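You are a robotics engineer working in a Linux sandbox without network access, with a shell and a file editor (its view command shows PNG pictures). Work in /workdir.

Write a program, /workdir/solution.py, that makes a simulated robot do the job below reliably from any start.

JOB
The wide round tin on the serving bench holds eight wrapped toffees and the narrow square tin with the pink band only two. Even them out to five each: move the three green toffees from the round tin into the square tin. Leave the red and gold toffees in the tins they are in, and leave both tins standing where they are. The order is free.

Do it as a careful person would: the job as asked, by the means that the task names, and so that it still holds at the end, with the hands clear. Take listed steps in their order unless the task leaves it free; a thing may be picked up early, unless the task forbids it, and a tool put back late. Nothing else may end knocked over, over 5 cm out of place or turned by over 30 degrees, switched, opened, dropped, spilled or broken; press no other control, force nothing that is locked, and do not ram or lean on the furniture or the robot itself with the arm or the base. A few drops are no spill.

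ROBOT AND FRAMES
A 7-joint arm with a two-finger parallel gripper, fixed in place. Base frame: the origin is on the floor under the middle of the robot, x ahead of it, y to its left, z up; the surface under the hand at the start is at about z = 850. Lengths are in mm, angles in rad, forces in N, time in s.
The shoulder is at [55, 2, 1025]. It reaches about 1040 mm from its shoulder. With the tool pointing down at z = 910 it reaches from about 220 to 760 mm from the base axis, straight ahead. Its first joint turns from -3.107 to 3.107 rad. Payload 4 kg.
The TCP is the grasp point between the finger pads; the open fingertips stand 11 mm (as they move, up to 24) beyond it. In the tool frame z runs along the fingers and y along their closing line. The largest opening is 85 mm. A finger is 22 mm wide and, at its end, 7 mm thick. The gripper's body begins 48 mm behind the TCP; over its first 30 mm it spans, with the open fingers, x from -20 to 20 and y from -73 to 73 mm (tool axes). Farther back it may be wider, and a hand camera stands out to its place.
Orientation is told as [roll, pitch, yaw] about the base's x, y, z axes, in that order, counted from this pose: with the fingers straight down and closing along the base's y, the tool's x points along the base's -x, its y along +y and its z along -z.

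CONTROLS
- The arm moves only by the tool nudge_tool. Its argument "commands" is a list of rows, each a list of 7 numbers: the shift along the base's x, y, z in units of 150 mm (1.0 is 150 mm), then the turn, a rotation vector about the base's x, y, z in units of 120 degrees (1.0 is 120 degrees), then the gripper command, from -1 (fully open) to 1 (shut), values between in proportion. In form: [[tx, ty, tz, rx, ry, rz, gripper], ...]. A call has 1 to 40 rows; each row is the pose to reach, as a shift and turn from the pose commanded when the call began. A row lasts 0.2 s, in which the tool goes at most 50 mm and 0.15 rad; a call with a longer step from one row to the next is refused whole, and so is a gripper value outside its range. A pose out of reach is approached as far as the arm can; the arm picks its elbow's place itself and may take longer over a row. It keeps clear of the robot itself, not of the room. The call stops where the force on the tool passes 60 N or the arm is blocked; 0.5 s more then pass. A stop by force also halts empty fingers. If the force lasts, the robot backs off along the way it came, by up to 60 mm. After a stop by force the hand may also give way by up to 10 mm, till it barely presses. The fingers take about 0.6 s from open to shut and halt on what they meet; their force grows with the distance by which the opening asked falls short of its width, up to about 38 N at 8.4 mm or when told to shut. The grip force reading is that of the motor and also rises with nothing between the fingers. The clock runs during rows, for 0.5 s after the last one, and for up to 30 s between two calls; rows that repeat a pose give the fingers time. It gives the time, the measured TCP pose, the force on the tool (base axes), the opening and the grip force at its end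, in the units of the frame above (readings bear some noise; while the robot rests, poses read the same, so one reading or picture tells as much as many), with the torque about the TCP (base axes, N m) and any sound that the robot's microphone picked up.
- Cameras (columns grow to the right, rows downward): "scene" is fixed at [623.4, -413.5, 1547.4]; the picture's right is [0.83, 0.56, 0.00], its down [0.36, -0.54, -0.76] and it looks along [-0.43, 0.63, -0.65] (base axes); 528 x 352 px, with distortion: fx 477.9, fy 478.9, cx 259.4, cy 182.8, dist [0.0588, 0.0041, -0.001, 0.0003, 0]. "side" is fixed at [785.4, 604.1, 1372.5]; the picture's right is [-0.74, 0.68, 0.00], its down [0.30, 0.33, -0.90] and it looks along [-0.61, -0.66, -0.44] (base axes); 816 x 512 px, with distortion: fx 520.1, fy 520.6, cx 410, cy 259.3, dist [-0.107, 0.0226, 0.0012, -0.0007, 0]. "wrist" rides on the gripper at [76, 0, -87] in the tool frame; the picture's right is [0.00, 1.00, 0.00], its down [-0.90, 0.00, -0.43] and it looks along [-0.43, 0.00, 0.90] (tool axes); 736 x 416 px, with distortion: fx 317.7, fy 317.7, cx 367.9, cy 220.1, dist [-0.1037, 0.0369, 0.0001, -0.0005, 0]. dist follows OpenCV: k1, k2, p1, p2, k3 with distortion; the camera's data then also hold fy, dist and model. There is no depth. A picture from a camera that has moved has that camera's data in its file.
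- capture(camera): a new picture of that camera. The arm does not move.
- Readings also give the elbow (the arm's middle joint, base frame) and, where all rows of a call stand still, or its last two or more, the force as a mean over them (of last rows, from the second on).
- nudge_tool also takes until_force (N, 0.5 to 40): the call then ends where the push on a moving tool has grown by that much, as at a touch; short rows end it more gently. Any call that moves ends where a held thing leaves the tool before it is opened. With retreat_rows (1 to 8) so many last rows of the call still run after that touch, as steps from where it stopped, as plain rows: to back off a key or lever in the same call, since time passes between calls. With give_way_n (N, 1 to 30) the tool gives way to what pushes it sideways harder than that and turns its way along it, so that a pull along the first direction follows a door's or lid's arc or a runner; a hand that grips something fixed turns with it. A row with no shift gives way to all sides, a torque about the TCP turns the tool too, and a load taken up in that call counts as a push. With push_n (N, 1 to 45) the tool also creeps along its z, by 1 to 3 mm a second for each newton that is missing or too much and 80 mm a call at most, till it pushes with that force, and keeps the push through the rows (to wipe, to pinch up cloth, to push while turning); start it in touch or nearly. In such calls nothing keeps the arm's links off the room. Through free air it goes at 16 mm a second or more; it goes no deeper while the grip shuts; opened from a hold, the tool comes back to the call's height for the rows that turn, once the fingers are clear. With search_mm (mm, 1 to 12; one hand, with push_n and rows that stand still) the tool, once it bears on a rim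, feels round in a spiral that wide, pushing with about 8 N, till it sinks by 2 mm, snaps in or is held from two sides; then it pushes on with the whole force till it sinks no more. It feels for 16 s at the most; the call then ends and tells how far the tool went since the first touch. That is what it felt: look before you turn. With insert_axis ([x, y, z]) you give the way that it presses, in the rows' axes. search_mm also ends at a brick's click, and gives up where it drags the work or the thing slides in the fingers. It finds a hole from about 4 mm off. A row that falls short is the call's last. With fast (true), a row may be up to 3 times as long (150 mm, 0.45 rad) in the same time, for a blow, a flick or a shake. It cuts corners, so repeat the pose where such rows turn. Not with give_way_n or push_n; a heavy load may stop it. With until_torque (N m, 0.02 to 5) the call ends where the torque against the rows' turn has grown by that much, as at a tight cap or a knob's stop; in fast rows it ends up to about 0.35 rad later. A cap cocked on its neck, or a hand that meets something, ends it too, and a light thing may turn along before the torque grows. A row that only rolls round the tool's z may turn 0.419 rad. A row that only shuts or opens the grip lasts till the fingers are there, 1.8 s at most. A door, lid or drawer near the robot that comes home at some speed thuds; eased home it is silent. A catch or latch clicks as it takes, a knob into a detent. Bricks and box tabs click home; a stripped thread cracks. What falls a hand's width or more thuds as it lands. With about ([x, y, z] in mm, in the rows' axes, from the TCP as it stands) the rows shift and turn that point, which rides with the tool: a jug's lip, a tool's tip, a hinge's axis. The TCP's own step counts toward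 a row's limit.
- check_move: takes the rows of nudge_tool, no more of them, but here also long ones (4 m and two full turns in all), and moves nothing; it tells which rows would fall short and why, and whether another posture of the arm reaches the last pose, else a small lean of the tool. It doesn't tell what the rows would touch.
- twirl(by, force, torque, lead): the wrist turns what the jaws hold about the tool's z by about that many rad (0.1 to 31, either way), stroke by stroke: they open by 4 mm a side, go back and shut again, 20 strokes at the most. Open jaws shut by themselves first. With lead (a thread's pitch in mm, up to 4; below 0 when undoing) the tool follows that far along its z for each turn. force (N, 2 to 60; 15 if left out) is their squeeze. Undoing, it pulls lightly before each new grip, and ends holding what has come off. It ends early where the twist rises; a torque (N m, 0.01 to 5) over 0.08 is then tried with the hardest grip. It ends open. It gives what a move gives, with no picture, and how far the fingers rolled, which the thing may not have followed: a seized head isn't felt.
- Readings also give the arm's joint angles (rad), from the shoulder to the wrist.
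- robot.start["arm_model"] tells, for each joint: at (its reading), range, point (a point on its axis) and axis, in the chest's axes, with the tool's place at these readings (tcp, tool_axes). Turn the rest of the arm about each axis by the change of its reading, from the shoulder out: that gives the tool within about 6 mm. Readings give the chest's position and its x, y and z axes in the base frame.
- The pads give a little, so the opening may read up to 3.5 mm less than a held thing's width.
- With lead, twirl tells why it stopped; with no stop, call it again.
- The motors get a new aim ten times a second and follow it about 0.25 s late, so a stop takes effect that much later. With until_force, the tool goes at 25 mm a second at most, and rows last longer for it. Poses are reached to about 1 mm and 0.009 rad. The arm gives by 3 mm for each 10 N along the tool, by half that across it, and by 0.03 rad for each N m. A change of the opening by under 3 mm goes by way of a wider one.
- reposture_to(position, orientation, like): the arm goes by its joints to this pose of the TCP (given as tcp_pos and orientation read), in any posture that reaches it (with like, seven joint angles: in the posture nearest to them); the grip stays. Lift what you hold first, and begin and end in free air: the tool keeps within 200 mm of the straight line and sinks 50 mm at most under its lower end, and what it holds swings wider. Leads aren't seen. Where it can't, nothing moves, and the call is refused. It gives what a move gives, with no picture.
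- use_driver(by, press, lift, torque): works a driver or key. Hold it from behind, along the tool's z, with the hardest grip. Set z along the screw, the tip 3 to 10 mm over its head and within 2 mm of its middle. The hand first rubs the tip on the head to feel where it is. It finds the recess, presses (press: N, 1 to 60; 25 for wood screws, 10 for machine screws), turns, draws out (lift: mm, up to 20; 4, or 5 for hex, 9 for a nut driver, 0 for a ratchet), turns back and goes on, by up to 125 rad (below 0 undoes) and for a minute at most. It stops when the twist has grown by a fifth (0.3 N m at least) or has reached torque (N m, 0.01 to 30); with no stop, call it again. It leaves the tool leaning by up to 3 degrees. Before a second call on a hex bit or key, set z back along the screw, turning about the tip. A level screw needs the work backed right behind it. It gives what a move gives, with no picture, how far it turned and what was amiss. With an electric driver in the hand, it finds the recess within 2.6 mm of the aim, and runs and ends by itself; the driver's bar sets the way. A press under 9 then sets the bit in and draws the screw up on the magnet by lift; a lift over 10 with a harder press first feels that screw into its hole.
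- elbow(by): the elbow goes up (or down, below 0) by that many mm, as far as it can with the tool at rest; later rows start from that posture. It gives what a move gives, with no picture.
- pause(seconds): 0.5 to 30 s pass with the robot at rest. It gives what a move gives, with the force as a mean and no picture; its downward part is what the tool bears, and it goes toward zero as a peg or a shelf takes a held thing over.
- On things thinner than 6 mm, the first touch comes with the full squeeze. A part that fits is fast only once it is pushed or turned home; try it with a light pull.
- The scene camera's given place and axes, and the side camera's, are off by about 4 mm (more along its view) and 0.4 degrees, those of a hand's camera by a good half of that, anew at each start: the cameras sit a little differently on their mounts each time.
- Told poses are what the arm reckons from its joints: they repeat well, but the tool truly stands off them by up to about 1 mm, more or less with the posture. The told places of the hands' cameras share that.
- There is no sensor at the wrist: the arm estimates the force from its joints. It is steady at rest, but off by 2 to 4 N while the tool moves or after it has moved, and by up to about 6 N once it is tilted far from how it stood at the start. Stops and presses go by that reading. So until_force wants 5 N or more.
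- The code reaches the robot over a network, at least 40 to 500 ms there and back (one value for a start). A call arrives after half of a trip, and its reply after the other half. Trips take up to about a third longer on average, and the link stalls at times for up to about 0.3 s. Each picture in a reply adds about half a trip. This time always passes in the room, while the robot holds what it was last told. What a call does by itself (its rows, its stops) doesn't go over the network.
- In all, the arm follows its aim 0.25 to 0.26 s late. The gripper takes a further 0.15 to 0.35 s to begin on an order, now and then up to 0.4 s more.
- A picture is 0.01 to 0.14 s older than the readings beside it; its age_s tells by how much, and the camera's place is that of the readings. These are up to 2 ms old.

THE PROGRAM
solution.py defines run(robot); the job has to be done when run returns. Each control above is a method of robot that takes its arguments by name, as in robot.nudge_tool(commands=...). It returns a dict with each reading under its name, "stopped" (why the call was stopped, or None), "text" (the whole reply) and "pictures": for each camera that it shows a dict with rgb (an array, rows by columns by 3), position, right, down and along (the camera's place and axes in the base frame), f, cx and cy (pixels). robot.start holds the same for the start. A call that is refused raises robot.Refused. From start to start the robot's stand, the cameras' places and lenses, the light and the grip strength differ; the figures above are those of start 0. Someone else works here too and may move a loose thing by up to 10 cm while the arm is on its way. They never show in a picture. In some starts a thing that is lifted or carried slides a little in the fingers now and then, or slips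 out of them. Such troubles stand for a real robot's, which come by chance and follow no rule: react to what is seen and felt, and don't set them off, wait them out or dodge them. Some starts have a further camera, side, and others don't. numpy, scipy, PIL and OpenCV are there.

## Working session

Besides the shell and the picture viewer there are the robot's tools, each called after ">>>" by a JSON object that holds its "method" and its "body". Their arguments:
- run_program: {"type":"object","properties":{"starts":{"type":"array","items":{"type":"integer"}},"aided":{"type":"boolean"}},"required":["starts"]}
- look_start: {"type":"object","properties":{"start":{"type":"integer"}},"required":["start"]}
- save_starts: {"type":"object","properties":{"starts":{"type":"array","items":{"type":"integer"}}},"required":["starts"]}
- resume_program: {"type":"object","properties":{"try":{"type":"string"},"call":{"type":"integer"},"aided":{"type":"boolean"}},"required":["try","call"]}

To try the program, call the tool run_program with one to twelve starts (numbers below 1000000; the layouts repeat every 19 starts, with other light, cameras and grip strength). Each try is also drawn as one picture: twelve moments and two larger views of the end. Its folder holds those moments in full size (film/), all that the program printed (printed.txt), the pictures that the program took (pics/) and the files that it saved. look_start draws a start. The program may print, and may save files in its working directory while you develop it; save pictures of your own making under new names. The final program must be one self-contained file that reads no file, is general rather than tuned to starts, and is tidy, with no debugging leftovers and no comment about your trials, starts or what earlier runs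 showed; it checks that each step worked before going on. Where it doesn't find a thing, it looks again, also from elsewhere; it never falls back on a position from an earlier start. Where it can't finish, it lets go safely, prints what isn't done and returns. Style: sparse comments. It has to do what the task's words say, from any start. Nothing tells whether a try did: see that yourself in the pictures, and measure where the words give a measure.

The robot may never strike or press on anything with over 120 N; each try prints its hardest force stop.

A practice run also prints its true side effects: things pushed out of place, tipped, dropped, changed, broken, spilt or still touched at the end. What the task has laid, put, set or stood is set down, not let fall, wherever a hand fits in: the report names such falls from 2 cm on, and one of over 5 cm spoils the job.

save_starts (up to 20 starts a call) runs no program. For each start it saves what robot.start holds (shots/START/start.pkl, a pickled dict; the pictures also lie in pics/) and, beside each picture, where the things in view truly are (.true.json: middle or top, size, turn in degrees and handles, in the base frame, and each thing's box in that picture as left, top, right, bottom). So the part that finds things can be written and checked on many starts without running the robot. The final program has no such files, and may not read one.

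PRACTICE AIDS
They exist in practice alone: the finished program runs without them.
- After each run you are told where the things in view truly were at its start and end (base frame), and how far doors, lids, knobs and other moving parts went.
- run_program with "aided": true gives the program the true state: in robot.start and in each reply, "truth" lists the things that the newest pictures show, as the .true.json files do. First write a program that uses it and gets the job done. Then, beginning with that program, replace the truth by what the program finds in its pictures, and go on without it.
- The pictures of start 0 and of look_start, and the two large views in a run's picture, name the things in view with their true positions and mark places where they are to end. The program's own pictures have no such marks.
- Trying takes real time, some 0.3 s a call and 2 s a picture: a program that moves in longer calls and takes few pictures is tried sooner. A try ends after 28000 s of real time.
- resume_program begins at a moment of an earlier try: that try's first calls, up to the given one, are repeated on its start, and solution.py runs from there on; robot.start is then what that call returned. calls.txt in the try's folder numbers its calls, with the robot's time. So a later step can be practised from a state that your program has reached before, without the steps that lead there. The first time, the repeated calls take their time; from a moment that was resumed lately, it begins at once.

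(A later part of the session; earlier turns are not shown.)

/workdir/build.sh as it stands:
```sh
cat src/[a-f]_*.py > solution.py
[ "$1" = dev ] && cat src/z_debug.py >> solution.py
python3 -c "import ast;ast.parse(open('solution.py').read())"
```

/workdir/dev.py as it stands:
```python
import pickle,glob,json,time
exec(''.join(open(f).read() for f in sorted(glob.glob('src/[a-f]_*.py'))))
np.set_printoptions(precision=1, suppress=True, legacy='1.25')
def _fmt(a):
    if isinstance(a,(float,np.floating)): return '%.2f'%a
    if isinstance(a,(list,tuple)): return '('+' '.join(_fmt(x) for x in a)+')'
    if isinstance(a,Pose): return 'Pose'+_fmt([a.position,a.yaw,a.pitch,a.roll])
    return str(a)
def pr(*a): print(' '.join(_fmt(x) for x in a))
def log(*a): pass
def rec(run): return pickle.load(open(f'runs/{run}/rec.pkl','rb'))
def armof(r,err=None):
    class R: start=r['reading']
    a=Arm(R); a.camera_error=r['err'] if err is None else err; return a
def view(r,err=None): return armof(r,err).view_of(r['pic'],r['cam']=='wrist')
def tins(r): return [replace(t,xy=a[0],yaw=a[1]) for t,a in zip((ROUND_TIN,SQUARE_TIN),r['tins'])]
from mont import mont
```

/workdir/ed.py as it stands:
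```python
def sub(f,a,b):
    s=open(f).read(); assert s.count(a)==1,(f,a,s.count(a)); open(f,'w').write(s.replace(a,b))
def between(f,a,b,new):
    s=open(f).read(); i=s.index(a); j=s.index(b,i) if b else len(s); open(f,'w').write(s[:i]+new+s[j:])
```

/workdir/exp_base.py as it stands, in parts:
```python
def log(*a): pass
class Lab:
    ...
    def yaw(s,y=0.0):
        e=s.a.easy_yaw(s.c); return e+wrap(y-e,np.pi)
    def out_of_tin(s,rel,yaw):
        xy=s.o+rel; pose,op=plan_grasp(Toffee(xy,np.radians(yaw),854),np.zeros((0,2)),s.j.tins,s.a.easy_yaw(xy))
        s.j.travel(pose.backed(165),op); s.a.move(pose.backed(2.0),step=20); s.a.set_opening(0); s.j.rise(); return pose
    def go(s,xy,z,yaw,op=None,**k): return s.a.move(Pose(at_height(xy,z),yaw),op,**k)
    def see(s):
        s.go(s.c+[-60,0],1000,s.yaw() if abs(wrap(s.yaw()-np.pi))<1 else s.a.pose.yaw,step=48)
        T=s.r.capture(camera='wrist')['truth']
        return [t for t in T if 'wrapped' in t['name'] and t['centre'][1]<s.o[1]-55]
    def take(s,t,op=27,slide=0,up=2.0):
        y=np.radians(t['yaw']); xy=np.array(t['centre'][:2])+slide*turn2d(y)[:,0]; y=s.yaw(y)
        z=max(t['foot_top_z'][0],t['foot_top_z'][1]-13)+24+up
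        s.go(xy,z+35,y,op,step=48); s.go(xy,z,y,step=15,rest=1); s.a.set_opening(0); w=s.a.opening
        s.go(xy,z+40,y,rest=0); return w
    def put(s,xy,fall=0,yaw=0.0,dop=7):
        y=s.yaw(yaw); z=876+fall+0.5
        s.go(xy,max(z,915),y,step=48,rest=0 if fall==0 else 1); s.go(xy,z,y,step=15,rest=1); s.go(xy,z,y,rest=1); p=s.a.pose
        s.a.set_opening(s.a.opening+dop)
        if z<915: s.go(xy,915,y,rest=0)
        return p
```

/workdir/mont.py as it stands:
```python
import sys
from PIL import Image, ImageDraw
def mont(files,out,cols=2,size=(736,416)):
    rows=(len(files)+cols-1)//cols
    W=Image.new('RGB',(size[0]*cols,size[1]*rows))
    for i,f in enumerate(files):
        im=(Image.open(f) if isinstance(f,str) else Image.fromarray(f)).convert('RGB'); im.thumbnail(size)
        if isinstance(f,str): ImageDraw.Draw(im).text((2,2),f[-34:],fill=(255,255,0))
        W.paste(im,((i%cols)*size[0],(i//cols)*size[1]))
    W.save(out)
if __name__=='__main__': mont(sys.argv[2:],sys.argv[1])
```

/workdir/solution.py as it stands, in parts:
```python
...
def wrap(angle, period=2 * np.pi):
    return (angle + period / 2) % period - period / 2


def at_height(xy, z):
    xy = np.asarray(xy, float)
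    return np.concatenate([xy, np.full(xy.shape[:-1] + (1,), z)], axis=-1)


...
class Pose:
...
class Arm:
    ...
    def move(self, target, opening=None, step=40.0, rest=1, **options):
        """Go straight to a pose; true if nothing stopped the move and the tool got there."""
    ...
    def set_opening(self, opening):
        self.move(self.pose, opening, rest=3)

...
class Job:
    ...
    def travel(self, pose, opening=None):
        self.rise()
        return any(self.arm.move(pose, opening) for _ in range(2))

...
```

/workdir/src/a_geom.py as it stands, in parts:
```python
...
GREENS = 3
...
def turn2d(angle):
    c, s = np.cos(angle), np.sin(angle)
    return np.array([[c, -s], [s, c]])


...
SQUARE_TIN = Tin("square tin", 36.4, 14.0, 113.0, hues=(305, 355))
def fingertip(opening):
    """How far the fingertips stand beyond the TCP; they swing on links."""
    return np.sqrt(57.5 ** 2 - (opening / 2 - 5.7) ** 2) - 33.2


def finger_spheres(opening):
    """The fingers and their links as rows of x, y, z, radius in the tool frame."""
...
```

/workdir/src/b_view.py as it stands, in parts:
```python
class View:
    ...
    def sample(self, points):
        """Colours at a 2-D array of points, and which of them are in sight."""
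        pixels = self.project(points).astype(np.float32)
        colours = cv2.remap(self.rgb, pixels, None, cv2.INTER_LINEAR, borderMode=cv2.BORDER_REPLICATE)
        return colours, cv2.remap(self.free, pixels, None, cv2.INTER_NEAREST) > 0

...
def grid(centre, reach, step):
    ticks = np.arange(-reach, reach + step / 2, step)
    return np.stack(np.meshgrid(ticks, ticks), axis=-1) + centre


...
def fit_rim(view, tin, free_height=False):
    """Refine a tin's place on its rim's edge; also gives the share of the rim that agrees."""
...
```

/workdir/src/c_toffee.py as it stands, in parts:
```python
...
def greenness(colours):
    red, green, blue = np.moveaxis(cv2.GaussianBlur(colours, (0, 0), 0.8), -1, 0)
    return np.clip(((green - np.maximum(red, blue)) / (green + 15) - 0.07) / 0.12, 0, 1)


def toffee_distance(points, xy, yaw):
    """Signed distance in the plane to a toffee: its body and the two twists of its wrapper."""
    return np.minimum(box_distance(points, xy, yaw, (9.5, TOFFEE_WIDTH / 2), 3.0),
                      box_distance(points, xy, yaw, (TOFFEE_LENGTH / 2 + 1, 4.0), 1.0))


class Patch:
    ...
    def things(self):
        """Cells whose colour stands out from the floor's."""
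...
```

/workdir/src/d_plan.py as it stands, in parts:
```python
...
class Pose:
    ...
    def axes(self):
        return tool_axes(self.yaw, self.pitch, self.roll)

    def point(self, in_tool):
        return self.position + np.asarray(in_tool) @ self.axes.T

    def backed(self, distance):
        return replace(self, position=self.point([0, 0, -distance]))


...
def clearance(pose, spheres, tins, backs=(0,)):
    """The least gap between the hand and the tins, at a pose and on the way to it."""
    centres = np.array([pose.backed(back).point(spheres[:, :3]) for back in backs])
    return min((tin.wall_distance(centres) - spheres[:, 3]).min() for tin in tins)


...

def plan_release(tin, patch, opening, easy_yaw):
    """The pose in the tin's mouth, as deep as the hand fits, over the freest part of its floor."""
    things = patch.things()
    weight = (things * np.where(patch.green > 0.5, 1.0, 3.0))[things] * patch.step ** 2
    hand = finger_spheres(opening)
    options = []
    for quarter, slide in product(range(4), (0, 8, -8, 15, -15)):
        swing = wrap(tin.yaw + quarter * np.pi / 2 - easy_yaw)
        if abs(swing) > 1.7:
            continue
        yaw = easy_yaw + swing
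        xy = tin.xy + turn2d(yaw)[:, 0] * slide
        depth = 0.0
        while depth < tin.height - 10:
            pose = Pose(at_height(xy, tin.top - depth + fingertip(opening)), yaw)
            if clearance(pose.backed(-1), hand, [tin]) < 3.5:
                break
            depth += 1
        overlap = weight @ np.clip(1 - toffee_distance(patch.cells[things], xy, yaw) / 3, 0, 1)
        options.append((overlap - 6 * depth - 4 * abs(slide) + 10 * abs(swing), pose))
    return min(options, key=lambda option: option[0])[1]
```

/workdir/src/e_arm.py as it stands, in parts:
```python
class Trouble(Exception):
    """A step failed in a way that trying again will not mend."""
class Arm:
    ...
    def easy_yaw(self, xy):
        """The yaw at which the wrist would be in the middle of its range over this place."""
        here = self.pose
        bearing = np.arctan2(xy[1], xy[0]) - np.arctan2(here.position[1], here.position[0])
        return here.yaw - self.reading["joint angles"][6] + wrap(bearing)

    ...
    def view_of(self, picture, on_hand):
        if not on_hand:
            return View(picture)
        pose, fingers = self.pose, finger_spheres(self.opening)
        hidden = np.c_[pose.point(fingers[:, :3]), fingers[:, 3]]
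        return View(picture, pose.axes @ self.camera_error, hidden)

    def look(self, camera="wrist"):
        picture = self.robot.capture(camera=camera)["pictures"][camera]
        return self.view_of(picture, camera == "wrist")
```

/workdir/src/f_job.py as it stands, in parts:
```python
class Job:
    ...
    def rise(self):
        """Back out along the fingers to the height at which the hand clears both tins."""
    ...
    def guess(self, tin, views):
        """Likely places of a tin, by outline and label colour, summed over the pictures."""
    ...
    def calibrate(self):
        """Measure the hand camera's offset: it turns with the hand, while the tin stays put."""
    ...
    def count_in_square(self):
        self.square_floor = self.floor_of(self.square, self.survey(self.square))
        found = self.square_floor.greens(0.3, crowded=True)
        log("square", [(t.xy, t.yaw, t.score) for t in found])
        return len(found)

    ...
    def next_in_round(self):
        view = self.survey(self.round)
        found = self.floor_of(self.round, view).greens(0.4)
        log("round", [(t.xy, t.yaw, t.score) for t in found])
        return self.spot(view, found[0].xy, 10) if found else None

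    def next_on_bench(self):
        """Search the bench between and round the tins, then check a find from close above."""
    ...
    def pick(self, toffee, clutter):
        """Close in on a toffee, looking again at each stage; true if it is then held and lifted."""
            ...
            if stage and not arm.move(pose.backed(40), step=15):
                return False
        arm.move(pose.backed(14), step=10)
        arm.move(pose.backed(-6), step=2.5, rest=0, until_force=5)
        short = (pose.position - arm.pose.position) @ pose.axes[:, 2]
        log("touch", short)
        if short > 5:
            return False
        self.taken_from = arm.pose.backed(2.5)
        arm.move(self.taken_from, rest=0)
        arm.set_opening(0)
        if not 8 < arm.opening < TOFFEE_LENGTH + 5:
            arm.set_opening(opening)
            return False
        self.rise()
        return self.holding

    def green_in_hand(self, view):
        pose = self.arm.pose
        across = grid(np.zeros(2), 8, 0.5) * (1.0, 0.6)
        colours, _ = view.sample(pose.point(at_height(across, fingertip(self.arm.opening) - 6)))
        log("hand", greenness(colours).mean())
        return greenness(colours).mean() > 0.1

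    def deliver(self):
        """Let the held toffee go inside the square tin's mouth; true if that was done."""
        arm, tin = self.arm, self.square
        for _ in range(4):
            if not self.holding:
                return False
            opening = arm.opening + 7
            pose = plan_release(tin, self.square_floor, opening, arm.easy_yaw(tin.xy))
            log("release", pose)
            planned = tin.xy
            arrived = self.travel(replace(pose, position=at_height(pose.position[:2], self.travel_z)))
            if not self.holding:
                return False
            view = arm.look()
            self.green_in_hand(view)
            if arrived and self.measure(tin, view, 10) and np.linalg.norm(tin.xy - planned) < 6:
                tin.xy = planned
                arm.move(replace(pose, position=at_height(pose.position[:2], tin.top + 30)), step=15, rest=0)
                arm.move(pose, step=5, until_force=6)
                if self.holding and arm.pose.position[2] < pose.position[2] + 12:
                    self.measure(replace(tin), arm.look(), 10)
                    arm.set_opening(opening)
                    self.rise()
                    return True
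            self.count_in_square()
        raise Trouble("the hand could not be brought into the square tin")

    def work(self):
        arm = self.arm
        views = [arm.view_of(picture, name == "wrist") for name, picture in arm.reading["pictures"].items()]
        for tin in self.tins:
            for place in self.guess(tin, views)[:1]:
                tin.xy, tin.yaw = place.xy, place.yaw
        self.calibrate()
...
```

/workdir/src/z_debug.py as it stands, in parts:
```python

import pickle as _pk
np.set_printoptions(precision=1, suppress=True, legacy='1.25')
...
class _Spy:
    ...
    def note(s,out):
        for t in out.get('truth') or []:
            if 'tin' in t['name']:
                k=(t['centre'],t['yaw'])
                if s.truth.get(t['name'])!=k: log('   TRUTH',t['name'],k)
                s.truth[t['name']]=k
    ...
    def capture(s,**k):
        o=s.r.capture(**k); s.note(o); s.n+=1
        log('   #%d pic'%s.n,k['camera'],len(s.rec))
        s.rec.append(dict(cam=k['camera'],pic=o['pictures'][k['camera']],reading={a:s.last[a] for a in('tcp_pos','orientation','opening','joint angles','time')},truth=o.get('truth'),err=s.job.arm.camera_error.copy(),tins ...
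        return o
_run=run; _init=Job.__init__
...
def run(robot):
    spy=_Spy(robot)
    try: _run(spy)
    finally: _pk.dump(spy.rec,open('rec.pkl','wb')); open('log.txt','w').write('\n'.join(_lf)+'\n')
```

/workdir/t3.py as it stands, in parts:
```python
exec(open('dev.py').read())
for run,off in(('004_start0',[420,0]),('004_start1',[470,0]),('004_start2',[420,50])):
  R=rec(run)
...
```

```bash
cd /workdir; cat src/[a-f]_*.py exp_base.py > solution.py; cat >> solution.py <<'E'
def run(robot):
    L=Lab(robot); a=L.a
    L.out_of_tin([28,250],0); L.j.travel(Pose(at_height(L.c,1020),L.yaw())); L.put(L.c)
    t=L.see()[0]; k=0
    V=[(2.5,7,0),(0.7,7,0),(0.7,3.5,0),(0.7,7,1),(0.7,15,0),(0.7,4,1)]
    while k<72:
        up,dop,relax=V[k%6]
        w=L.take(t,up=up)
        if w<13.5:
            a.move(Pose(at_height(L.c,925),L.yaw(),0,0.5)); a.set_opening(22)
        else:
            y=L.yaw(); z=876+up+64+L.rng.uniform(-2,2)
            L.go(L.c,z,y,step=25); L.go(L.c,z,y); p=a.pose
            if relax: a.set_opening(w-1.5)
            g=a.reading['grip_force']
            a.set_opening(w+dop)
        T=L.see()
        if not T or np.linalg.norm(T[0]['centre'][:2]-L.c)>150: L.w('lost'); break
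        t=T[0]
        if w>=13.5:
            d=np.array(t['centre'][:2])-p.position[:2]
            L.w(k%6,w,g,round(d[0],1),round(d[1],1),wrap(t['yaw'],180),t['tilt']); k+=1
E
```

```text
(no output)
```

>>> {"method": "run_program", "body": {"starts": [0,3], "aided": true}}

```text
start 0: the program ran to its end; ended at 168 s after 124 calls; force stops 0; side effects: none; picture: runs/009_start0/film.png
truly, at the start (base frame, mm): wrapped toffee middle [448.0, 250.0, 860.0], turned 0.0 degrees; empty tea tin middle [420.0, 0.0, 906.0], turned 0.0 degrees; wrapped toffee middle [405.0, 276.0, 860.0], turned 0.0 degrees; wrapped toffee middle [405.0, 224.0, 860.0], turned 0.0 degrees; wrapped toffee middle [420.0, -16.0, 860.0], turned 0.0 degrees; wrapped toffee middle [420.0, 16.0, 860.0], turned 0.0 degrees; wrapped toffee middle [400.0, 187.0, 860.0], turned -9.0 degrees; tea bag middle [565.0, -65.0, 853.0]; tea bag middle [575.0, 10.0, 853.0]; wrapped toffee middle [363.0, 217.0, 860.0], turned -63.0 degrees; mug middle [630.0, -140.0, 897.0], turned -110.0 degrees; tin of toffees middle [420.0, 250.0, 888.0], turned 0.0 degrees; wrapped toffee middle [485.0, 264.0, 860.0], turned 111.0 degrees; mug middle [610.0, -270.0, 897.0], turned -60.0 degrees; wrapped toffee middle [376.0, 299.0, 860.0], turned -130.0 degrees; milk jug middle [730.0, 20.0, 900.0], turned -100.0 degrees
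truly, at the end (base frame, mm): wrapped toffee middle [353.0, -88.0, 857.0], turned -149.0 degrees; empty tea tin middle [420.0, 0.0, 906.0], turned 0.0 degrees; wrapped toffee middle [405.0, 276.0, 860.0], turned 0.0 degrees; wrapped toffee middle [405.0, 224.0, 860.0], turned 0.0 degrees; mug middle [610.0, -270.0, 897.0], turned -60.0 degrees; tea bag middle [565.0, -65.0, 853.0]; mug middle [630.0, -140.0, 897.0], turned -110.0 degrees; tea bag middle [575.0, 10.0, 853.0]; teaspoon middle [600.0, -430.0, 857.0], turned 12.0 degrees; sponge middle [600.0, -540.0, 866.0]; wrapped toffee middle [400.0, 187.0, 860.0], turned -9.0 degrees
truly, parts that move: cream candle button slides from 0 (shut) to 2 (open) mm: -0 at the start, -0 to -0 on the way, -0 at the end; top serving bench drawer slides from 0 (shut) to 638 (open) mm: 0 at the start, 0 to 0 on the way, 0 at the end; kettle switch turns from 0 (shut) to 14 (open) degrees: 0 at the start, 0 to 0 on the way, 0 at the end

start 3: the program ran to its end; ended at 721 s after 541 calls; force stops 0; side effects: none; picture: runs/009_start3/film.png
truly, at the start (base frame, mm): wrapped toffee middle [448.0, 250.0, 860.0], turned 0.0 degrees; empty tea tin middle [420.0, 0.0, 906.0], turned 0.0 degrees; wrapped toffee middle [405.0, 276.0, 860.0], turned 0.0 degrees; wrapped toffee middle [405.0, 224.0, 860.0], turned 0.0 degrees; wrapped toffee middle [363.0, 217.0, 860.0], turned -63.0 degrees; wrapped toffee middle [400.0, 187.0, 860.0], turned -9.0 degrees; tin of toffees middle [420.0, 250.0, 888.0], turned 0.0 degrees; wrapped toffee middle [376.0, 299.0, 860.0], turned -130.0 degrees; wrapped toffee middle [420.0, 316.0, 860.0], turned 180.0 degrees; wrapped toffee middle [485.0, 264.0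, 860.0], turned 111.0 degrees; tea bag middle [575.0, 10.0, 853.0]; coffee capsule middle [580.0, 390.0, 863.0], turned 25.0 degrees
truly, at the end (base frame, mm): wrapped toffee middle [391.0, -388.0, 856.0], turned -99.0 degrees; empty tea tin middle [420.0, 0.0, 906.0], turned 0.0 degrees; wrapped toffee middle [405.0, 276.0, 860.0], turned 0.0 degrees; wrapped toffee middle [405.0, 224.0, 860.0], turned 0.0 degrees; mug middle [610.0, -270.0, 897.0], turned -60.0 degrees; tea bag middle [565.0, -65.0, 853.0]; mug middle [630.0, -140.0, 897.0], turned -110.0 degrees; tea bag middle [575.0, 10.0, 853.0]; teaspoon middle [600.0, -430.0, 857.0], turned 12.0 degrees; sponge middle [600.0, -540.0, 866.0]; wrapped toffee middle [400.0, 187.0, 860.0], turned -9.0 degrees
truly, parts that move: cream candle button slides from 0 (shut) to 2 (open) mm: -0 at the start, -0 to -0 on the way, -0 at the end; top serving bench drawer slides from 0 (shut) to 638 (open) mm: 0 at the start, 0 to 0 on the way, 0 at the end; kettle switch turns from 0 (shut) to 14 (open) degrees: 0 at the start, 0 to 0 on the way, 0 at the end; right serving bench door turns from 0 (shut) to 108 (open) degrees: 0 at the start, 0 to 0 on the way, 0 at the end
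```

```bash
cd /workdir; cat > st1.py <<'E'
import sys,glob,numpy as np
rows=[]
for f in sorted(glob.glob(f'runs/{sys.argv[1]}_*/log.txt')):
    L=[l.split() for l in open(f)]; print(f,len(L),L[-1]); rows+=[list(map(float,l)) for l in L if len(l)==7]
R=np.array(rows)
for v in np.unique(R[:,0]):
    r=R[R[:,0]==v]; d=np.hypot(r[:,3],r[:,4])
    print(int(v),len(r),'g',np.median(r[:,2]),'dist',np.sort(d).round().astype(int).tolist(),'yaw med',np.median(abs(r[:,5])),'flipped',(r[:,6]>0).sum())
E
python3 st1.py 009
```

```text
runs/009_start0/log.txt 12 ['lost']
runs/009_start3/log.txt 49 ['lost']
0 10 g 27.9 dist [1, 1, 1, 2, 2, 6, 6, 13, 13, 21] yaw med 4.0 flipped 3
1 10 g 27.9 dist [0, 0, 1, 1, 1, 3, 6, 15, 48, 54] yaw med 6.5 flipped 3
2 10 g 27.95 dist [0, 0, 1, 1, 1, 9, 11, 13, 15, 36] yaw med 4.0 flipped 3
3 10 g 2.6999999999999997 dist [0, 0, 1, 1, 1, 1, 1, 6, 22, 25] yaw med 4.5 flipped 3
4 10 g 27.950000000000003 dist [0, 0, 1, 1, 2, 5, 5, 9, 13, 15] yaw med 23.0 flipped 5
5 9 g 5.3 dist [0, 0, 1, 1, 2, 2, 11, 57, 82] yaw med 0.0 flipped 3
```

```bash
cd /workdir; python3 - <<'E'
exec(open('dev.py').read())
for run,off in(('004_start0',[420,0]),('004_start1',[470,0]),('004_start2',[420,50])):
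  R=rec(run); c=np.array(off,float)
  err={'004_start0':[0,-1.8,-7],'004_start1':[1.9,-0.7,-0.3],'004_start2':[-3.5,-2.6,2.4]}[run]
  for i,r in enumerate(R):
    p=r['reading']['tcp_pos']
    if np.linalg.norm(p[:2]-c)<30 and p[2]<1030:
        v=view(r,np.array([-err[0]*-1*-1,err[1],err[2]])*[-1,1,1]*[1,1,1]); out=[]
        v=view(r,np.array([-{'004_start0':0.2,'004_start1':-3.0,'004_start2':5.0}[run],err[1],err[2]]))
        for d in((0,0),(8,0),(-8,0),(20,0),(-20,0),(0,15)):
            t=replace(SQUARE_TIN,xy=c+d); ag,t2=fit_rim(v,t); out.append((ag,t2.xy-t.xy))
        pr(int(p[2]),int(p[0]-c[0]),out)
E
```

```text
1022 -13 ((0.92 [-0.7  0.9]) (0.82 [-8.   0.8]) (0.95 [7.2 0.8]) (0.63 [-8.5  0.8]) (0.60 [3.4 0.7]) (0.43 [-0.9 -5.7]))
950 -12 ((0.93 [-0.5  0.5]) (0.72 [-2.5  0.6]) (0.93 [7.5 0.5]) (0.70 [-3.7  0.6]) (0.00 [0. 0.]) (0.50 [-0.7 -1.7]))
1022 -12 ((0.94 [-0.8  0.7]) (0.80 [-4.5  0.7]) (0.94 [7.1 0.7]) (0.63 [-7.6  0.6]) (0.54 [3.  0.8]) (0.34 [-1.6  4. ]))
951 -12 ((0.92 [-0.5  0.5]) (0.69 [-2.6  0.6]) (0.92 [7.5 0.5]) (0.68 [-4.2  0.5]) (0.00 [0. 0.]) (0.57 [-0.8 -0.9]))
1022 18 ((0.99 [-0.9  0.5]) (0.78 [-1.   0.6]) (0.99 [7.1 0.5]) (0.58 [ 4.6 -0.2]) (0.00 [0. 0.]) (0.49 [-1.2 -7.1]))
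1022 18 ((1.00 [-0.8  0.7]) (0.77 [-1.2  0.8]) (1.00 [7.2 0.8]) (0.58 [4.5 0.8]) (0.00 [0. 0.]) (0.47 [-1.2 -6.1]))
950 17 ((0.00 [0. 0.]) (0.00 [0. 0.]) (0.00 [0. 0.]) (0.00 [0. 0.]) (0.00 [0. 0.]) (0.00 [0. 0.]))
1023 -13 ((0.96 [-0.2  0.1]) (0.80 [-4.1  0.1]) (0.93 [7.9 0.1]) (0.68 [-6.8 -0. ]) (0.64 [5.5 0.1]) (0.38 [ 1.6 -4.9]))
951 -13 ((0.90 [ 0.4 -0.3]) (0.67 [-1.8  0. ]) (0.99 [ 8. -0.]) (0.73 [-2.9 -0.1]) (0.00 [0. 0.]) (0.40 [-0.1 -3.6]))
1021 17 ((0.94 [-0.6  0.3]) (0.78 [-0.3  0.4]) (0.94 [7.4 0.3]) (0.61 [6.2 0.6]) (0.00 [0. 0.]) (0.36 [-1.4  1.6]))
951 17 ((0.00 [0. 0.]) (0.00 [0. 0.]) (0.00 [0. 0.]) (0.00 [-7.3  2.4]) (0.00 [0. 0.]) (0.00 [0. 0.]))
1022 10 ((1.00 [-0.3 -0. ]) (0.79 [-0.7  0. ]) (1.00 [ 7.8 -0. ]) (0.62 [ 3.1 -0.8]) (0.51 [0.1 0.5]) (0.49 [-0.5 -7.1]))
950 10 ((0.00 [0. 0.]) (0.40 [3.5 0.5]) (0.00 [0. 0.]) (0.46 [-1.8  0.2]) (0.00 [0. 0.]) (0.00 [0. 0.]))
1022 -10 ((0.95 [-0.7 -0.1]) (0.86 [-8.4 -0.1]) (0.95 [ 7.3 -0.1]) (0.68 [-8.5 -0.1]) (0.65 [ 4.1 -0.3]) (0.46 [-0.8 -4.2]))
951 -11 ((1.00 [-0.4 -0.1]) (0.70 [-2.6 -0.1]) (1.00 [ 7.6 -0.1]) (0.67 [-5.1  0.3]) (0.00 [0. 0.]) (0.62 [-0.8 -0.2]))
1022 18 ((1.00 [-0.6 -0.2]) (0.76 [-0.7 -0.1]) (1.00 [ 7.4 -0.2]) (0.64 [ 4.4 -0.3]) (0.00 [0. 0.]) (0.53 [-1.1 -4.8]))
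951 19 ((0.00 [0. 0.]) (0.00 [0. 0.]) (0.00 [0. 0.]) (0.00 [-6.  -4.4]) (0.00 [0. 0.]) (0.00 [0. 0.]))
1022 18 ((0.96 [-0.6 -0.2]) (0.83 [-0.6 -0. ]) (0.96 [ 7.4 -0.2]) (0.66 [ 4.6 -0.3]) (0.00 [0. 0.]) (0.48 [-0.9 -4.1]))
1022 20 ((1.00 [-0.2 -0.3]) (0.73 [-0.2 -0. ]) (1.00 [ 7.8 -0.3]) (0.63 [ 5.3 -0.3]) (0.00 [0. 0.]) (0.56 [-0.8 -5.2]))
951 19 ((0.00 [0. 0.]) (0.00 [0. 0.]) (0.00 [0. 0.]) (0.00 [-2.4 -4. ]) (0.00 [0. 0.]) (0.00 [0. 0.]))
```

```bash
cd /workdir; python3 - <<'E'
from ed import *
between('src/d_plan.py','def plan_release',None,'''def deepest(tin, xy, yaw, opening):
    """The lowest pose over a place in the tin's mouth at which the fingers can still open."""
    hand = finger_spheres(opening)
    pose = Pose(at_height(xy, tin.top + fingertip(opening)), yaw)
    while pose.position[2] > tin.floor + 30 and clearance(pose.backed(-1), hand, [tin]) > 2.0:
        pose = pose.backed(-1)
    return pose


def plan_release(tin, patch, opening, easy_yaw):
    """Where to let go, so that the toffee comes down between the red and gold ones."""
    others = patch.cells[patch.things() & (patch.green < 0.2)]
    options = []
    for quarter, aside in product(range(4), np.arange(-4, 4.1, 0.5)):
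        swing = wrap(tin.yaw + quarter * np.pi / 2 - easy_yaw)
        if abs(swing) < 1.7:
            yaw = easy_yaw + swing
            xy = tin.xy + turn2d(yaw)[:, 1] * aside
            overlap = np.clip(1 - toffee_distance(others, xy, yaw) / 4, 0, 1).sum() * patch.step ** 2
            options.append((overlap + 2 * aside ** 2 + 5 * abs(swing), yaw, xy))
    _, yaw, xy = min(options, key=lambda option: option[0])
    return deepest(tin, xy, yaw, opening)


''')
between('src/f_job.py','    def green_in_hand',None,'''    def green_in_hand(self, view):
        across = grid(np.zeros(2), 8, 0.5) * (1.0, 0.6)
        colours, _ = view.sample(self.arm.pose.point(at_height(across, fingertip(self.arm.opening) - 6)))
        log("hand", greenness(colours).mean())
        return greenness(colours).mean() > 0.1

    def put_back(self):
        """Set the held toffee down where it was taken from."""
        arm, pose = self.arm, self.taken_from
        self.travel(pose.backed((self.travel_z - pose.position[2]) / -pose.axes[2, 2]))
        arm.move(pose.backed(-3), step=5, until_force=5)
        arm.set_opening(arm.opening + 7)
        self.rise()

    def deliver(self):
        """Let the held toffee go inside the square tin's mouth; true if that was done."""
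        arm, tin = self.arm, self.square
        confirmed = False
        for _ in range(4):
            opening = arm.opening + 6
            pose = plan_release(tin, self.square_floor, opening, arm.easy_yaw(tin.xy))
            log("release", pose)
            arrived = self.travel(replace(pose, position=at_height(pose.position[:2], self.travel_z)))
            if not self.holding:
                return False
            view = arm.look()
            if not self.green_in_hand(view):
                self.put_back()
                return False
            agree, rim = fit_rim(view, tin)
            log("hover", agree, rim.xy - tin.xy)
            if arrived and agree > (0.7 if confirmed else 0.85) and np.linalg.norm(rim.xy - tin.xy) < 3:
                arm.move(pose.backed(45), step=15, rest=0, until_force=8)
                arm.move(pose, step=5, until_force=6)
                if self.holding and arm.pose.position[2] < pose.position[2] + 10:
                    arm.set_opening(opening)
                    self.rise()
                    return True
            before = tin.xy
            self.count_in_square()
            confirmed = np.linalg.norm(tin.xy - before) < 2
            if not self.holding:
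                return False
        raise Trouble("the hand could not be brought into the square tin")

    def work(self):
        arm = self.arm
        views = [arm.view_of(picture, name == "wrist") for name, picture in arm.reading["pictures"].items()]
        for tin in self.tins:
            for place in self.guess(tin, views)[:1]:
                tin.xy, tin.yaw = place.xy, place.yaw
        self.calibrate()
        for _ in range(12):
            inside = self.count_in_square()
            found = self.next_in_round()
            if found is None and min(inside, self.delivered) < GREENS:
                found = self.next_on_bench()
            if found is None:
                break
            if self.pick(*found) and self.deliver():
                self.delivered += 1
        print("inside", inside, "delivered", self.delivered)


def run(robot):
    job = Job(robot)
    try:
        job.work()
    except (Trouble, robot.Refused) as trouble:
        print("Not done:", trouble)
''')
sub('src/f_job.py','self.taken_from = arm.pose.backed(2.5)','self.taken_from = arm.pose.backed(1.5)')
sub('src/z_debug.py','''        for t in out.get('truth') or []:
''','''        T=out.get('truth') or []
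        sq=[t for t in T if t['name']=='empty tea tin']
        if sq and s.n and np.linalg.norm(np.array(s.last['tcp_pos'][:2])-sq[0]['centre'][:2])<90 and 1040<s.last['tcp_pos'][2]<1070:
            c=np.array(sq[0]['centre'])-[0,0,52]
            log('   INSQ',json.dumps([[*(t['centre']-c).tolist(),t['yaw']-sq[0]['yaw'],t['tilt']] for t in T if 'wrapped' in t['name'] and np.abs(t['centre']-c)[:2].max()<45]))
        for t in T:
''')
sub('src/z_debug.py','import pickle as _pk','import pickle as _pk, json')
sub('src/z_debug.py','''    try: _run(spy)
''','''    try:
        _run(spy)
        if 'truth' in robot.start:
            j=spy.job; j.travel(Pose(np.array([330.,-330,1100]),j.arm.pose.yaw,-0.0)); j.arm.move(Pose(np.array([200.,-330,1100]),j.arm.pose.yaw)); robot.capture(camera='wrist')
''')
E
sh build.sh dev
```

```text
(no output)
```

>>> {"method": "run_program", "body": {"starts": [4,5,6,7,8,9,10,11,12,13,14,15], "aided": true}}

```text
start 4: the program ran to its end; ended at 147 s after 88 calls; force stops 0; side effects: none; picture: runs/010_start4/film.png
truly, at the start (base frame, mm): wrapped toffee middle [498.0, 250.0, 860.0], turned 0.0 degrees; empty tea tin middle [470.0, 0.0, 906.0], turned 0.0 degrees; wrapped toffee middle [455.0, 276.0, 860.0], turned 0.0 degrees; wrapped toffee middle [455.0, 224.0, 860.0], turned 0.0 degrees; wrapped toffee middle [426.0, 299.0, 860.0], turned -130.0 degrees; wrapped toffee middle [413.0, 217.0, 860.0], turned -63.0 degrees; tin of toffees middle [470.0, 250.0, 888.0], turned 0.0 degrees; wrapped toffee middle [470.0, 316.0, 860.0], turned 180.0 degrees
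truly, at the end (base frame, mm): empty tea tin middle [470.0, 0.0, 906.0], turned 0.0 degrees; wrapped toffee middle [447.0, -10.0, 860.0], turned 85.0 degrees; wrapped toffee middle [472.0, 1.0, 860.0], turned 8.0 degrees
truly, parts that move: cream candle button slides from 0 (shut) to 2 (open) mm: -0 at the start, -0 to -0 on the way, -0 at the end
inside 2 delivered 3

start 5: the program ran to its end; ended at 149 s after 88 calls; force stops 0; side effects: none; picture: runs/010_start5/film.png
truly, at the start (base frame, mm): wrapped toffee middle [448.0, 300.0, 860.0], turned 0.0 degrees; empty tea tin middle [420.0, 50.0, 906.0], turned 0.0 degrees; wrapped toffee middle [405.0, 326.0, 860.0], turned 0.0 degrees; wrapped toffee middle [405.0, 274.0, 860.0], turned 0.0 degrees; wrapped toffee middle [363.0, 267.0, 860.0], turned -63.0 degrees; wrapped toffee middle [376.0, 349.0, 860.0], turned -130.0 degrees; tin of toffees middle [420.0, 300.0, 888.0], turned 0.0 degrees; wrapped toffee middle [400.0, 237.0, 860.0], turned -9.0 degrees; wrapped toffee middle [420.0, 366.0, 860.0], turned 180.0 degrees
truly, at the end (base frame, mm): wrapped toffee middle [406.0, 50.0, 875.0], turned 57.0 degrees; empty tea tin middle [420.0, 50.0, 906.0], turned 0.0 degrees; wrapped toffee middle [409.0, 58.0, 861.0], turned 178.0 degrees; wrapped toffee middle [420.0, 39.0, 861.0], turned -7.0 degrees
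truly, parts that move: cream candle button slides from 0 (shut) to 2 (open) mm: -0 at the start, -0 to -0 on the way, -0 at the end; top serving bench drawer slides from 0 (shut) to 638 (open) mm: 0 at the start, 0 to 0 on the way, 0 at the end
inside 2 delivered 3

start 6: the program ran to its end; ended at 114 s after 73 calls; force stops 0; side effects: none; picture: runs/010_start6/film.png
truly, at the start (base frame, mm): wrapped toffee middle [448.0, 250.0, 860.0], turned 0.0 degrees; empty tea tin middle [420.0, 0.0, 906.0], turned 0.0 degrees; wrapped toffee middle [405.0, 276.0, 860.0], turned 0.0 degrees; wrapped toffee middle [405.0, 224.0, 860.0], turned 0.0 degrees; wrapped toffee middle [376.0, 299.0, 860.0], turned -130.0 degrees; wrapped toffee middle [363.0, 217.0, 860.0], turned -63.0 degrees; tin of toffees middle [420.0, 250.0, 888.0], turned 0.0 degrees; wrapped toffee middle [420.0, 316.0, 860.0], turned 180.0 degrees; wrapped toffee middle [400.0, 187.0, 860.0], turned -9.0 degrees; wrapped toffee middle [485.0, 264.0, 860.0], turned 111.0 degrees
truly, at the end (base frame, mm): wrapped toffee middle [397.0, 17.0, 867.0], turned 68.0 degrees; empty tea tin middle [420.0, 0.0, 906.0], turned 0.0 degrees; wrapped toffee middle [403.0, 2.0, 860.0], turned -162.0 degrees; wrapped toffee middle [433.0, -3.0, 860.0], turned -126.0 degrees
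truly, parts that move: cream candle button slides from 0 (shut) to 2 (open) mm: -0 at the start, -0 to -0 on the way, -0 at the end
inside 3 delivered 3

start 7: the program ran to its end; ended at 173 s after 88 calls; force stops 0; side effects: none; picture: runs/010_start7/film.png
truly, at the start (base frame, mm): wrapped toffee middle [498.0, 250.0, 860.0], turned 0.0 degrees; empty tea tin middle [470.0, 0.0, 906.0], turned 0.0 degrees; wrapped toffee middle [455.0, 276.0, 860.0], turned 0.0 degrees; wrapped toffee middle [455.0, 224.0, 860.0], turned 0.0 degrees; wrapped toffee middle [413.0, 217.0, 860.0], turned -63.0 degrees; wrapped toffee middle [450.0, 187.0, 860.0], turned -9.0 degrees; tin of toffees middle [470.0, 250.0, 888.0], turned 0.0 degrees; wrapped toffee middle [426.0, 299.0, 860.0], turned -130.0 degrees; wrapped toffee middle [470.0, 316.0, 860.0], turned 180.0 degrees; wrapped toffee middle [535.0, 264.0, 860.0], turned 111.0 degrees; tea bag middle [625.0, 10.0, 853.0]; tea bag middle [615.0, -65.0, 853.0]
truly, at the end (base frame, mm): wrapped toffee middle [484.0, -8.0, 868.0], turned -29.0 degrees; empty tea tin middle [470.0, 0.0, 906.0], turned 0.0 degrees; wrapped toffee middle [465.0, 11.0, 875.0], turned -104.0 degrees; wrapped toffee middle [463.0, -2.0, 860.0], turned 7.0 degrees
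truly, parts that move: cream candle button slides from 0 (shut) to 2 (open) mm: -0 at the start, -0 to -0 on the way, -0 at the end
inside 2 delivered 3

start 8: the program ran to its end; ended at 181 s after 96 calls; force stops 0; side effects: none; picture: runs/010_start8/film.png
truly, at the start (base frame, mm): wrapped toffee middle [448.0, 300.0, 860.0], turned 0.0 degrees; empty tea tin middle [420.0, 50.0, 906.0], turned 0.0 degrees; wrapped toffee middle [405.0, 326.0, 860.0], turned 0.0 degrees; wrapped toffee middle [405.0, 274.0, 860.0], turned 0.0 degrees; wrapped toffee middle [420.0, 34.0, 860.0], turned 0.0 degrees; wrapped toffee middle [420.0, 66.0, 860.0], turned 0.0 degrees; tea bag middle [565.0, -15.0, 853.0]; tea bag middle [575.0, 60.0, 853.0]; mug middle [630.0, -90.0, 897.0], turned -110.0 degrees; wrapped toffee middle [400.0, 237.0, 860.0], turned -9.0 degrees; mug middle [610.0, -220.0, 897.0], turned -60.0 degrees; wrapped toffee middle [363.0, 267.0, 860.0], turned -63.0 degrees; tin of toffees middle [420.0, 300.0, 888.0], turned 0.0 degrees; milk jug middle [730.0, 70.0, 900.0], turned -100.0 degrees; wrapped toffee middle [485.0, 314.0, 860.0], turned 111.0 degrees; wrapped toffee middle [376.0, 349.0, 860.0], turned -130.0 degrees
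truly, at the end (base frame, mm): wrapped toffee middle [420.0, 52.0, 873.0], turned -1.0 degrees; empty tea tin middle [420.0, 50.0, 906.0], turned 0.0 degrees; wrapped toffee middle [426.0, 59.0, 860.0], turned -3.0 degrees; wrapped toffee middle [422.0, 38.0, 861.0], turned -3.0 degrees
truly, parts that move: cream candle button slides from 0 (shut) to 2 (open) mm: -0 at the start, -0 to -0 on the way, -0 at the end
inside 2 delivered 3

start 9: the program ran to its end; ended at 139 s after 88 calls; force stops 0; side effects: none; picture: runs/010_start9/film.png
truly, at the start (base frame, mm): wrapped toffee middle [498.0, 250.0, 860.0], turned 0.0 degrees; empty tea tin middle [470.0, 0.0, 906.0], turned 0.0 degrees; wrapped toffee middle [455.0, 276.0, 860.0], turned 0.0 degrees; wrapped toffee middle [455.0, 224.0, 860.0], turned 0.0 degrees; wrapped toffee middle [413.0, 217.0, 860.0], turned -63.0 degrees; wrapped toffee middle [426.0, 299.0, 860.0], turned -130.0 degrees; tin of toffees middle [470.0, 250.0, 888.0], turned 0.0 degrees; wrapped toffee middle [450.0, 187.0, 860.0], turned -9.0 degrees; wrapped toffee middle [470.0, 316.0, 860.0], turned 180.0 degrees; wrapped toffee middle [535.0, 264.0, 860.0], turned 111.0 degrees
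truly, at the end (base frame, mm): wrapped toffee middle [472.0, -11.0, 873.0], turned 3.0 degrees; empty tea tin middle [470.0, 0.0, 906.0], turned 0.0 degrees; wrapped toffee middle [469.0, 10.0, 872.0], turned 3.0 degrees; wrapped toffee middle [470.0, -2.0, 860.0], turned 0.0 degrees
truly, parts that move: cream candle button slides from 0 (shut) to 2 (open) mm: -0 at the start, -0 to -0 on the way, -0 at the end
inside 2 delivered 3

start 10: the program ran to its end; ended at 164 s after 88 calls; force stops 0; side effects: none; picture: runs/010_start10/film.png
truly, at the start (base frame, mm): wrapped toffee middle [448.0, 300.0, 860.0], turned 0.0 degrees; empty tea tin middle [420.0, 50.0, 906.0], turned 0.0 degrees; wrapped toffee middle [405.0, 326.0, 860.0], turned 0.0 degrees; wrapped toffee middle [405.0, 274.0, 860.0], turned 0.0 degrees; wrapped toffee middle [363.0, 267.0, 860.0], turned -63.0 degrees; wrapped toffee middle [376.0, 349.0, 860.0], turned -130.0 degrees; tin of toffees middle [420.0, 300.0, 888.0], turned 0.0 degrees; wrapped toffee middle [400.0, 237.0, 860.0], turned -9.0 degrees; wrapped toffee middle [420.0, 366.0, 860.0], turned 180.0 degrees; wrapped toffee middle [485.0, 314.0, 860.0], turned 111.0 degrees
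truly, at the end (base frame, mm): wrapped toffee middle [418.0, 50.0, 887.0], turned 4.0 degrees; empty tea tin middle [420.0, 50.0, 906.0], turned 0.0 degrees; wrapped toffee middle [419.0, 52.0, 875.0], turned 2.0 degrees
truly, parts that move: cream candle button slides from 0 (shut) to 2 (open) mm: -0 at the start, -0 to -0 on the way, -0 at the end; top serving bench drawer slides from 0 (shut) to 638 (open) mm: 0 at the start, 0 to 0 on the way, 0 at the end; white lantern door turns from 0 (shut) to 120 (open) degrees: 0 at the start, 0 to 0 on the way, 0 at the end
inside 1 delivered 3

start 11: the program ran to its end; ended at 115 s after 73 calls; force stops 0; side effects: none; picture: runs/010_start11/film.png
truly, at the start (base frame, mm): wrapped toffee middle [498.0, 250.0, 860.0], turned 0.0 degrees; empty tea tin middle [470.0, 0.0, 906.0], turned 0.0 degrees; wrapped toffee middle [455.0, 276.0, 860.0], turned 0.0 degrees; wrapped toffee middle [455.0, 224.0, 860.0], turned 0.0 degrees; wrapped toffee middle [470.0, 16.0, 860.0], turned 0.0 degrees; wrapped toffee middle [470.0, -16.0, 860.0], turned 0.0 degrees; wrapped toffee middle [450.0, 187.0, 860.0], turned -9.0 degrees; wrapped toffee middle [413.0, 217.0, 860.0], turned -63.0 degrees; tin of toffees middle [470.0, 250.0, 888.0], turned 0.0 degrees; wrapped toffee middle [426.0, 299.0, 860.0], turned -130.0 degrees; tea bag middle [625.0, 10.0, 853.0]; wrapped toffee middle [535.0, 264.0, 860.0], turned 111.0 degrees; tea bag middle [615.0, -65.0, 853.0]; wrapped toffee middle [470.0, 316.0, 860.0], turned 180.0 degrees
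truly, at the end (base frame, mm): wrapped toffee middle [494.0, -1.0, 860.0], turned -90.0 degrees; empty tea tin middle [470.0, 0.0, 906.0], turned 0.0 degrees; wrapped toffee middle [446.0, -10.0, 860.0], turned 97.0 degrees; wrapped toffee middle [469.0, 5.0, 861.0], turned -11.0 degrees
truly, parts that move: cream candle button slides from 0 (shut) to 2 (open) mm: -0 at the start, -0 to -0 on the way, -0 at the end
inside 3 delivered 3

start 12: the program ran to its end; ended at 130 s after 73 calls; force stops 0; side effects: none; picture: runs/010_start12/film.png
truly, at the start (base frame, mm): wrapped toffee middle [448.0, 300.0, 860.0], turned 0.0 degrees; empty tea tin middle [420.0, 50.0, 906.0], turned 0.0 degrees; wrapped toffee middle [405.0, 326.0, 860.0], turned 0.0 degrees; wrapped toffee middle [405.0, 274.0, 860.0], turned 0.0 degrees; wrapped toffee middle [420.0, 66.0, 860.0], turned 0.0 degrees; tea bag middle [565.0, -15.0, 853.0]; mug middle [630.0, -90.0, 897.0], turned -110.0 degrees; mug middle [610.0, -220.0, 897.0], turned -60.0 degrees; tea bag middle [575.0, 60.0, 853.0]; wrapped toffee middle [400.0, 237.0, 860.0], turned -9.0 degrees; wrapped toffee middle [363.0, 267.0, 860.0], turned -63.0 degrees
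truly, at the end (base frame, mm): wrapped toffee middle [442.0, 34.0, 865.0], turned 77.0 degrees; empty tea tin middle [420.0, 50.0, 906.0], turned 0.0 degrees; wrapped toffee middle [403.0, 40.0, 866.0], turned -6.0 degrees; wrapped toffee middle [421.0, 50.0, 860.0], turned -31.0 degrees
truly, parts that move: cream candle button slides from 0 (shut) to 2 (open) mm: -0 at the start, -0 to -0 on the way, -0 at the end
inside 3 delivered 3

start 13: the program ran to its end; ended at 165 s after 88 calls; force stops 0; side effects: none; picture: runs/010_start13/film.png
truly, at the start (base frame, mm): wrapped toffee middle [448.0, 300.0, 860.0], turned 0.0 degrees; empty tea tin middle [420.0, 50.0, 906.0], turned 0.0 degrees; wrapped toffee middle [405.0, 326.0, 860.0], turned 0.0 degrees; wrapped toffee middle [405.0, 274.0, 860.0], turned 0.0 degrees; wrapped toffee middle [363.0, 267.0, 860.0], turned -63.0 degrees; tin of toffees middle [420.0, 300.0, 888.0], turned 0.0 degrees; wrapped toffee middle [376.0, 349.0, 860.0], turned -130.0 degrees; wrapped toffee middle [400.0, 237.0, 860.0], turned -9.0 degrees; wrapped toffee middle [420.0, 366.0, 860.0], turned 180.0 degrees; wrapped toffee middle [485.0, 314.0, 860.0], turned 111.0 degrees
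truly, at the end (base frame, mm): wrapped toffee middle [419.0, 49.0, 884.0], turned 0.0 degrees; empty tea tin middle [420.0, 50.0, 906.0], turned 0.0 degrees; wrapped toffee middle [416.0, 46.0, 872.0], turned -21.0 degrees; wrapped toffee middle [421.0, 50.0, 860.0], turned -1.0 degrees
truly, parts that move: cream candle button slides from 0 (shut) to 2 (open) mm: -0 at the start, -0 to -0 on the way, -0 at the end; top serving bench drawer slides from 0 (shut) to 638 (open) mm: 0 at the start, 0 to 0 on the way, 0 at the end; white lantern carry ring turns from 0 (shut) to 95 (open) degrees: -0 at the start, -0 to -0 on the way, -0 at the end; white lantern door turns from 0 (shut) to 120 (open) degrees: 0 at the start, 0 to 0 on the way, 0 at the end
inside 1 delivered 3

start 14: the program ran to its end; ended at 142 s after 88 calls; force stops 0; side effects: none; picture: runs/010_start14/film.png
truly, at the start (base frame, mm): wrapped toffee middle [448.0, 300.0, 860.0], turned 0.0 degrees; empty tea tin middle [420.0, 50.0, 906.0], turned 0.0 degrees; wrapped toffee middle [405.0, 326.0, 860.0], turned 0.0 degrees; wrapped toffee middle [405.0, 274.0, 860.0], turned 0.0 degrees; wrapped toffee middle [376.0, 349.0, 860.0], turned -130.0 degrees; wrapped toffee middle [363.0, 267.0, 860.0], turned -63.0 degrees; tin of toffees middle [420.0, 300.0, 888.0], turned 0.0 degrees; wrapped toffee middle [420.0, 366.0, 860.0], turned 180.0 degrees; wrapped toffee middle [400.0, 237.0, 860.0], turned -9.0 degrees
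truly, at the end (base frame, mm): wrapped toffee middle [444.0, 61.0, 860.0], turned -75.0 degrees; empty tea tin middle [420.0, 50.0, 906.0], turned 0.0 degrees; wrapped toffee middle [421.0, 49.0, 872.0], turned -1.0 degrees; wrapped toffee middle [418.0, 51.0, 860.0], turned -1.0 degrees
truly, parts that move: cream candle button slides from 0 (shut) to 2 (open) mm: -0 at the start, -0 to -0 on the way, -0 at the end; top serving bench drawer slides from 0 (shut) to 638 (open) mm: 0 at the start, 0 to 0 on the way, 0 at the end; white lantern carry ring turns from 0 (shut) to 95 (open) degrees: -0 at the start, -0 to -0 on the way, -0 at the end; white lantern door turns from 0 (shut) to 120 (open) degrees: 0 at the start, 0 to 0 on the way, 0 at the end
inside 2 delivered 3

start 15: the program ran to its end; ended at 162 s after 88 calls; force stops 0; side effects: none; picture: runs/010_start15/film.png
truly, at the start (base frame, mm): wrapped toffee middle [448.0, 300.0, 860.0], turned 0.0 degrees; empty tea tin middle [420.0, 50.0, 906.0], turned 0.0 degrees; wrapped toffee middle [405.0, 326.0, 860.0], turned 0.0 degrees; wrapped toffee middle [405.0, 274.0, 860.0], turned 0.0 degrees; wrapped toffee middle [363.0, 267.0, 860.0], turned -63.0 degrees; wrapped toffee middle [376.0, 349.0, 860.0], turned -130.0 degrees; tin of toffees middle [420.0, 300.0, 888.0], turned 0.0 degrees; wrapped toffee middle [400.0, 237.0, 860.0], turned -9.0 degrees; wrapped toffee middle [420.0, 366.0, 860.0], turned 180.0 degrees; wrapped toffee middle [485.0, 314.0, 860.0], turned 111.0 degrees
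truly, at the end (base frame, mm): wrapped toffee middle [427.0, 48.0, 860.0], turned -137.0 degrees; empty tea tin middle [420.0, 50.0, 906.0], turned 0.0 degrees; wrapped toffee middle [429.0, 51.0, 872.0], turned 9.0 degrees; wrapped toffee middle [402.0, 54.0, 861.0], turned -24.0 degrees
truly, parts that move: cream candle button slides from 0 (shut) to 2 (open) mm: -0 at the start, -0 to -0 on the way, -0 at the end
inside 2 delivered 3
```

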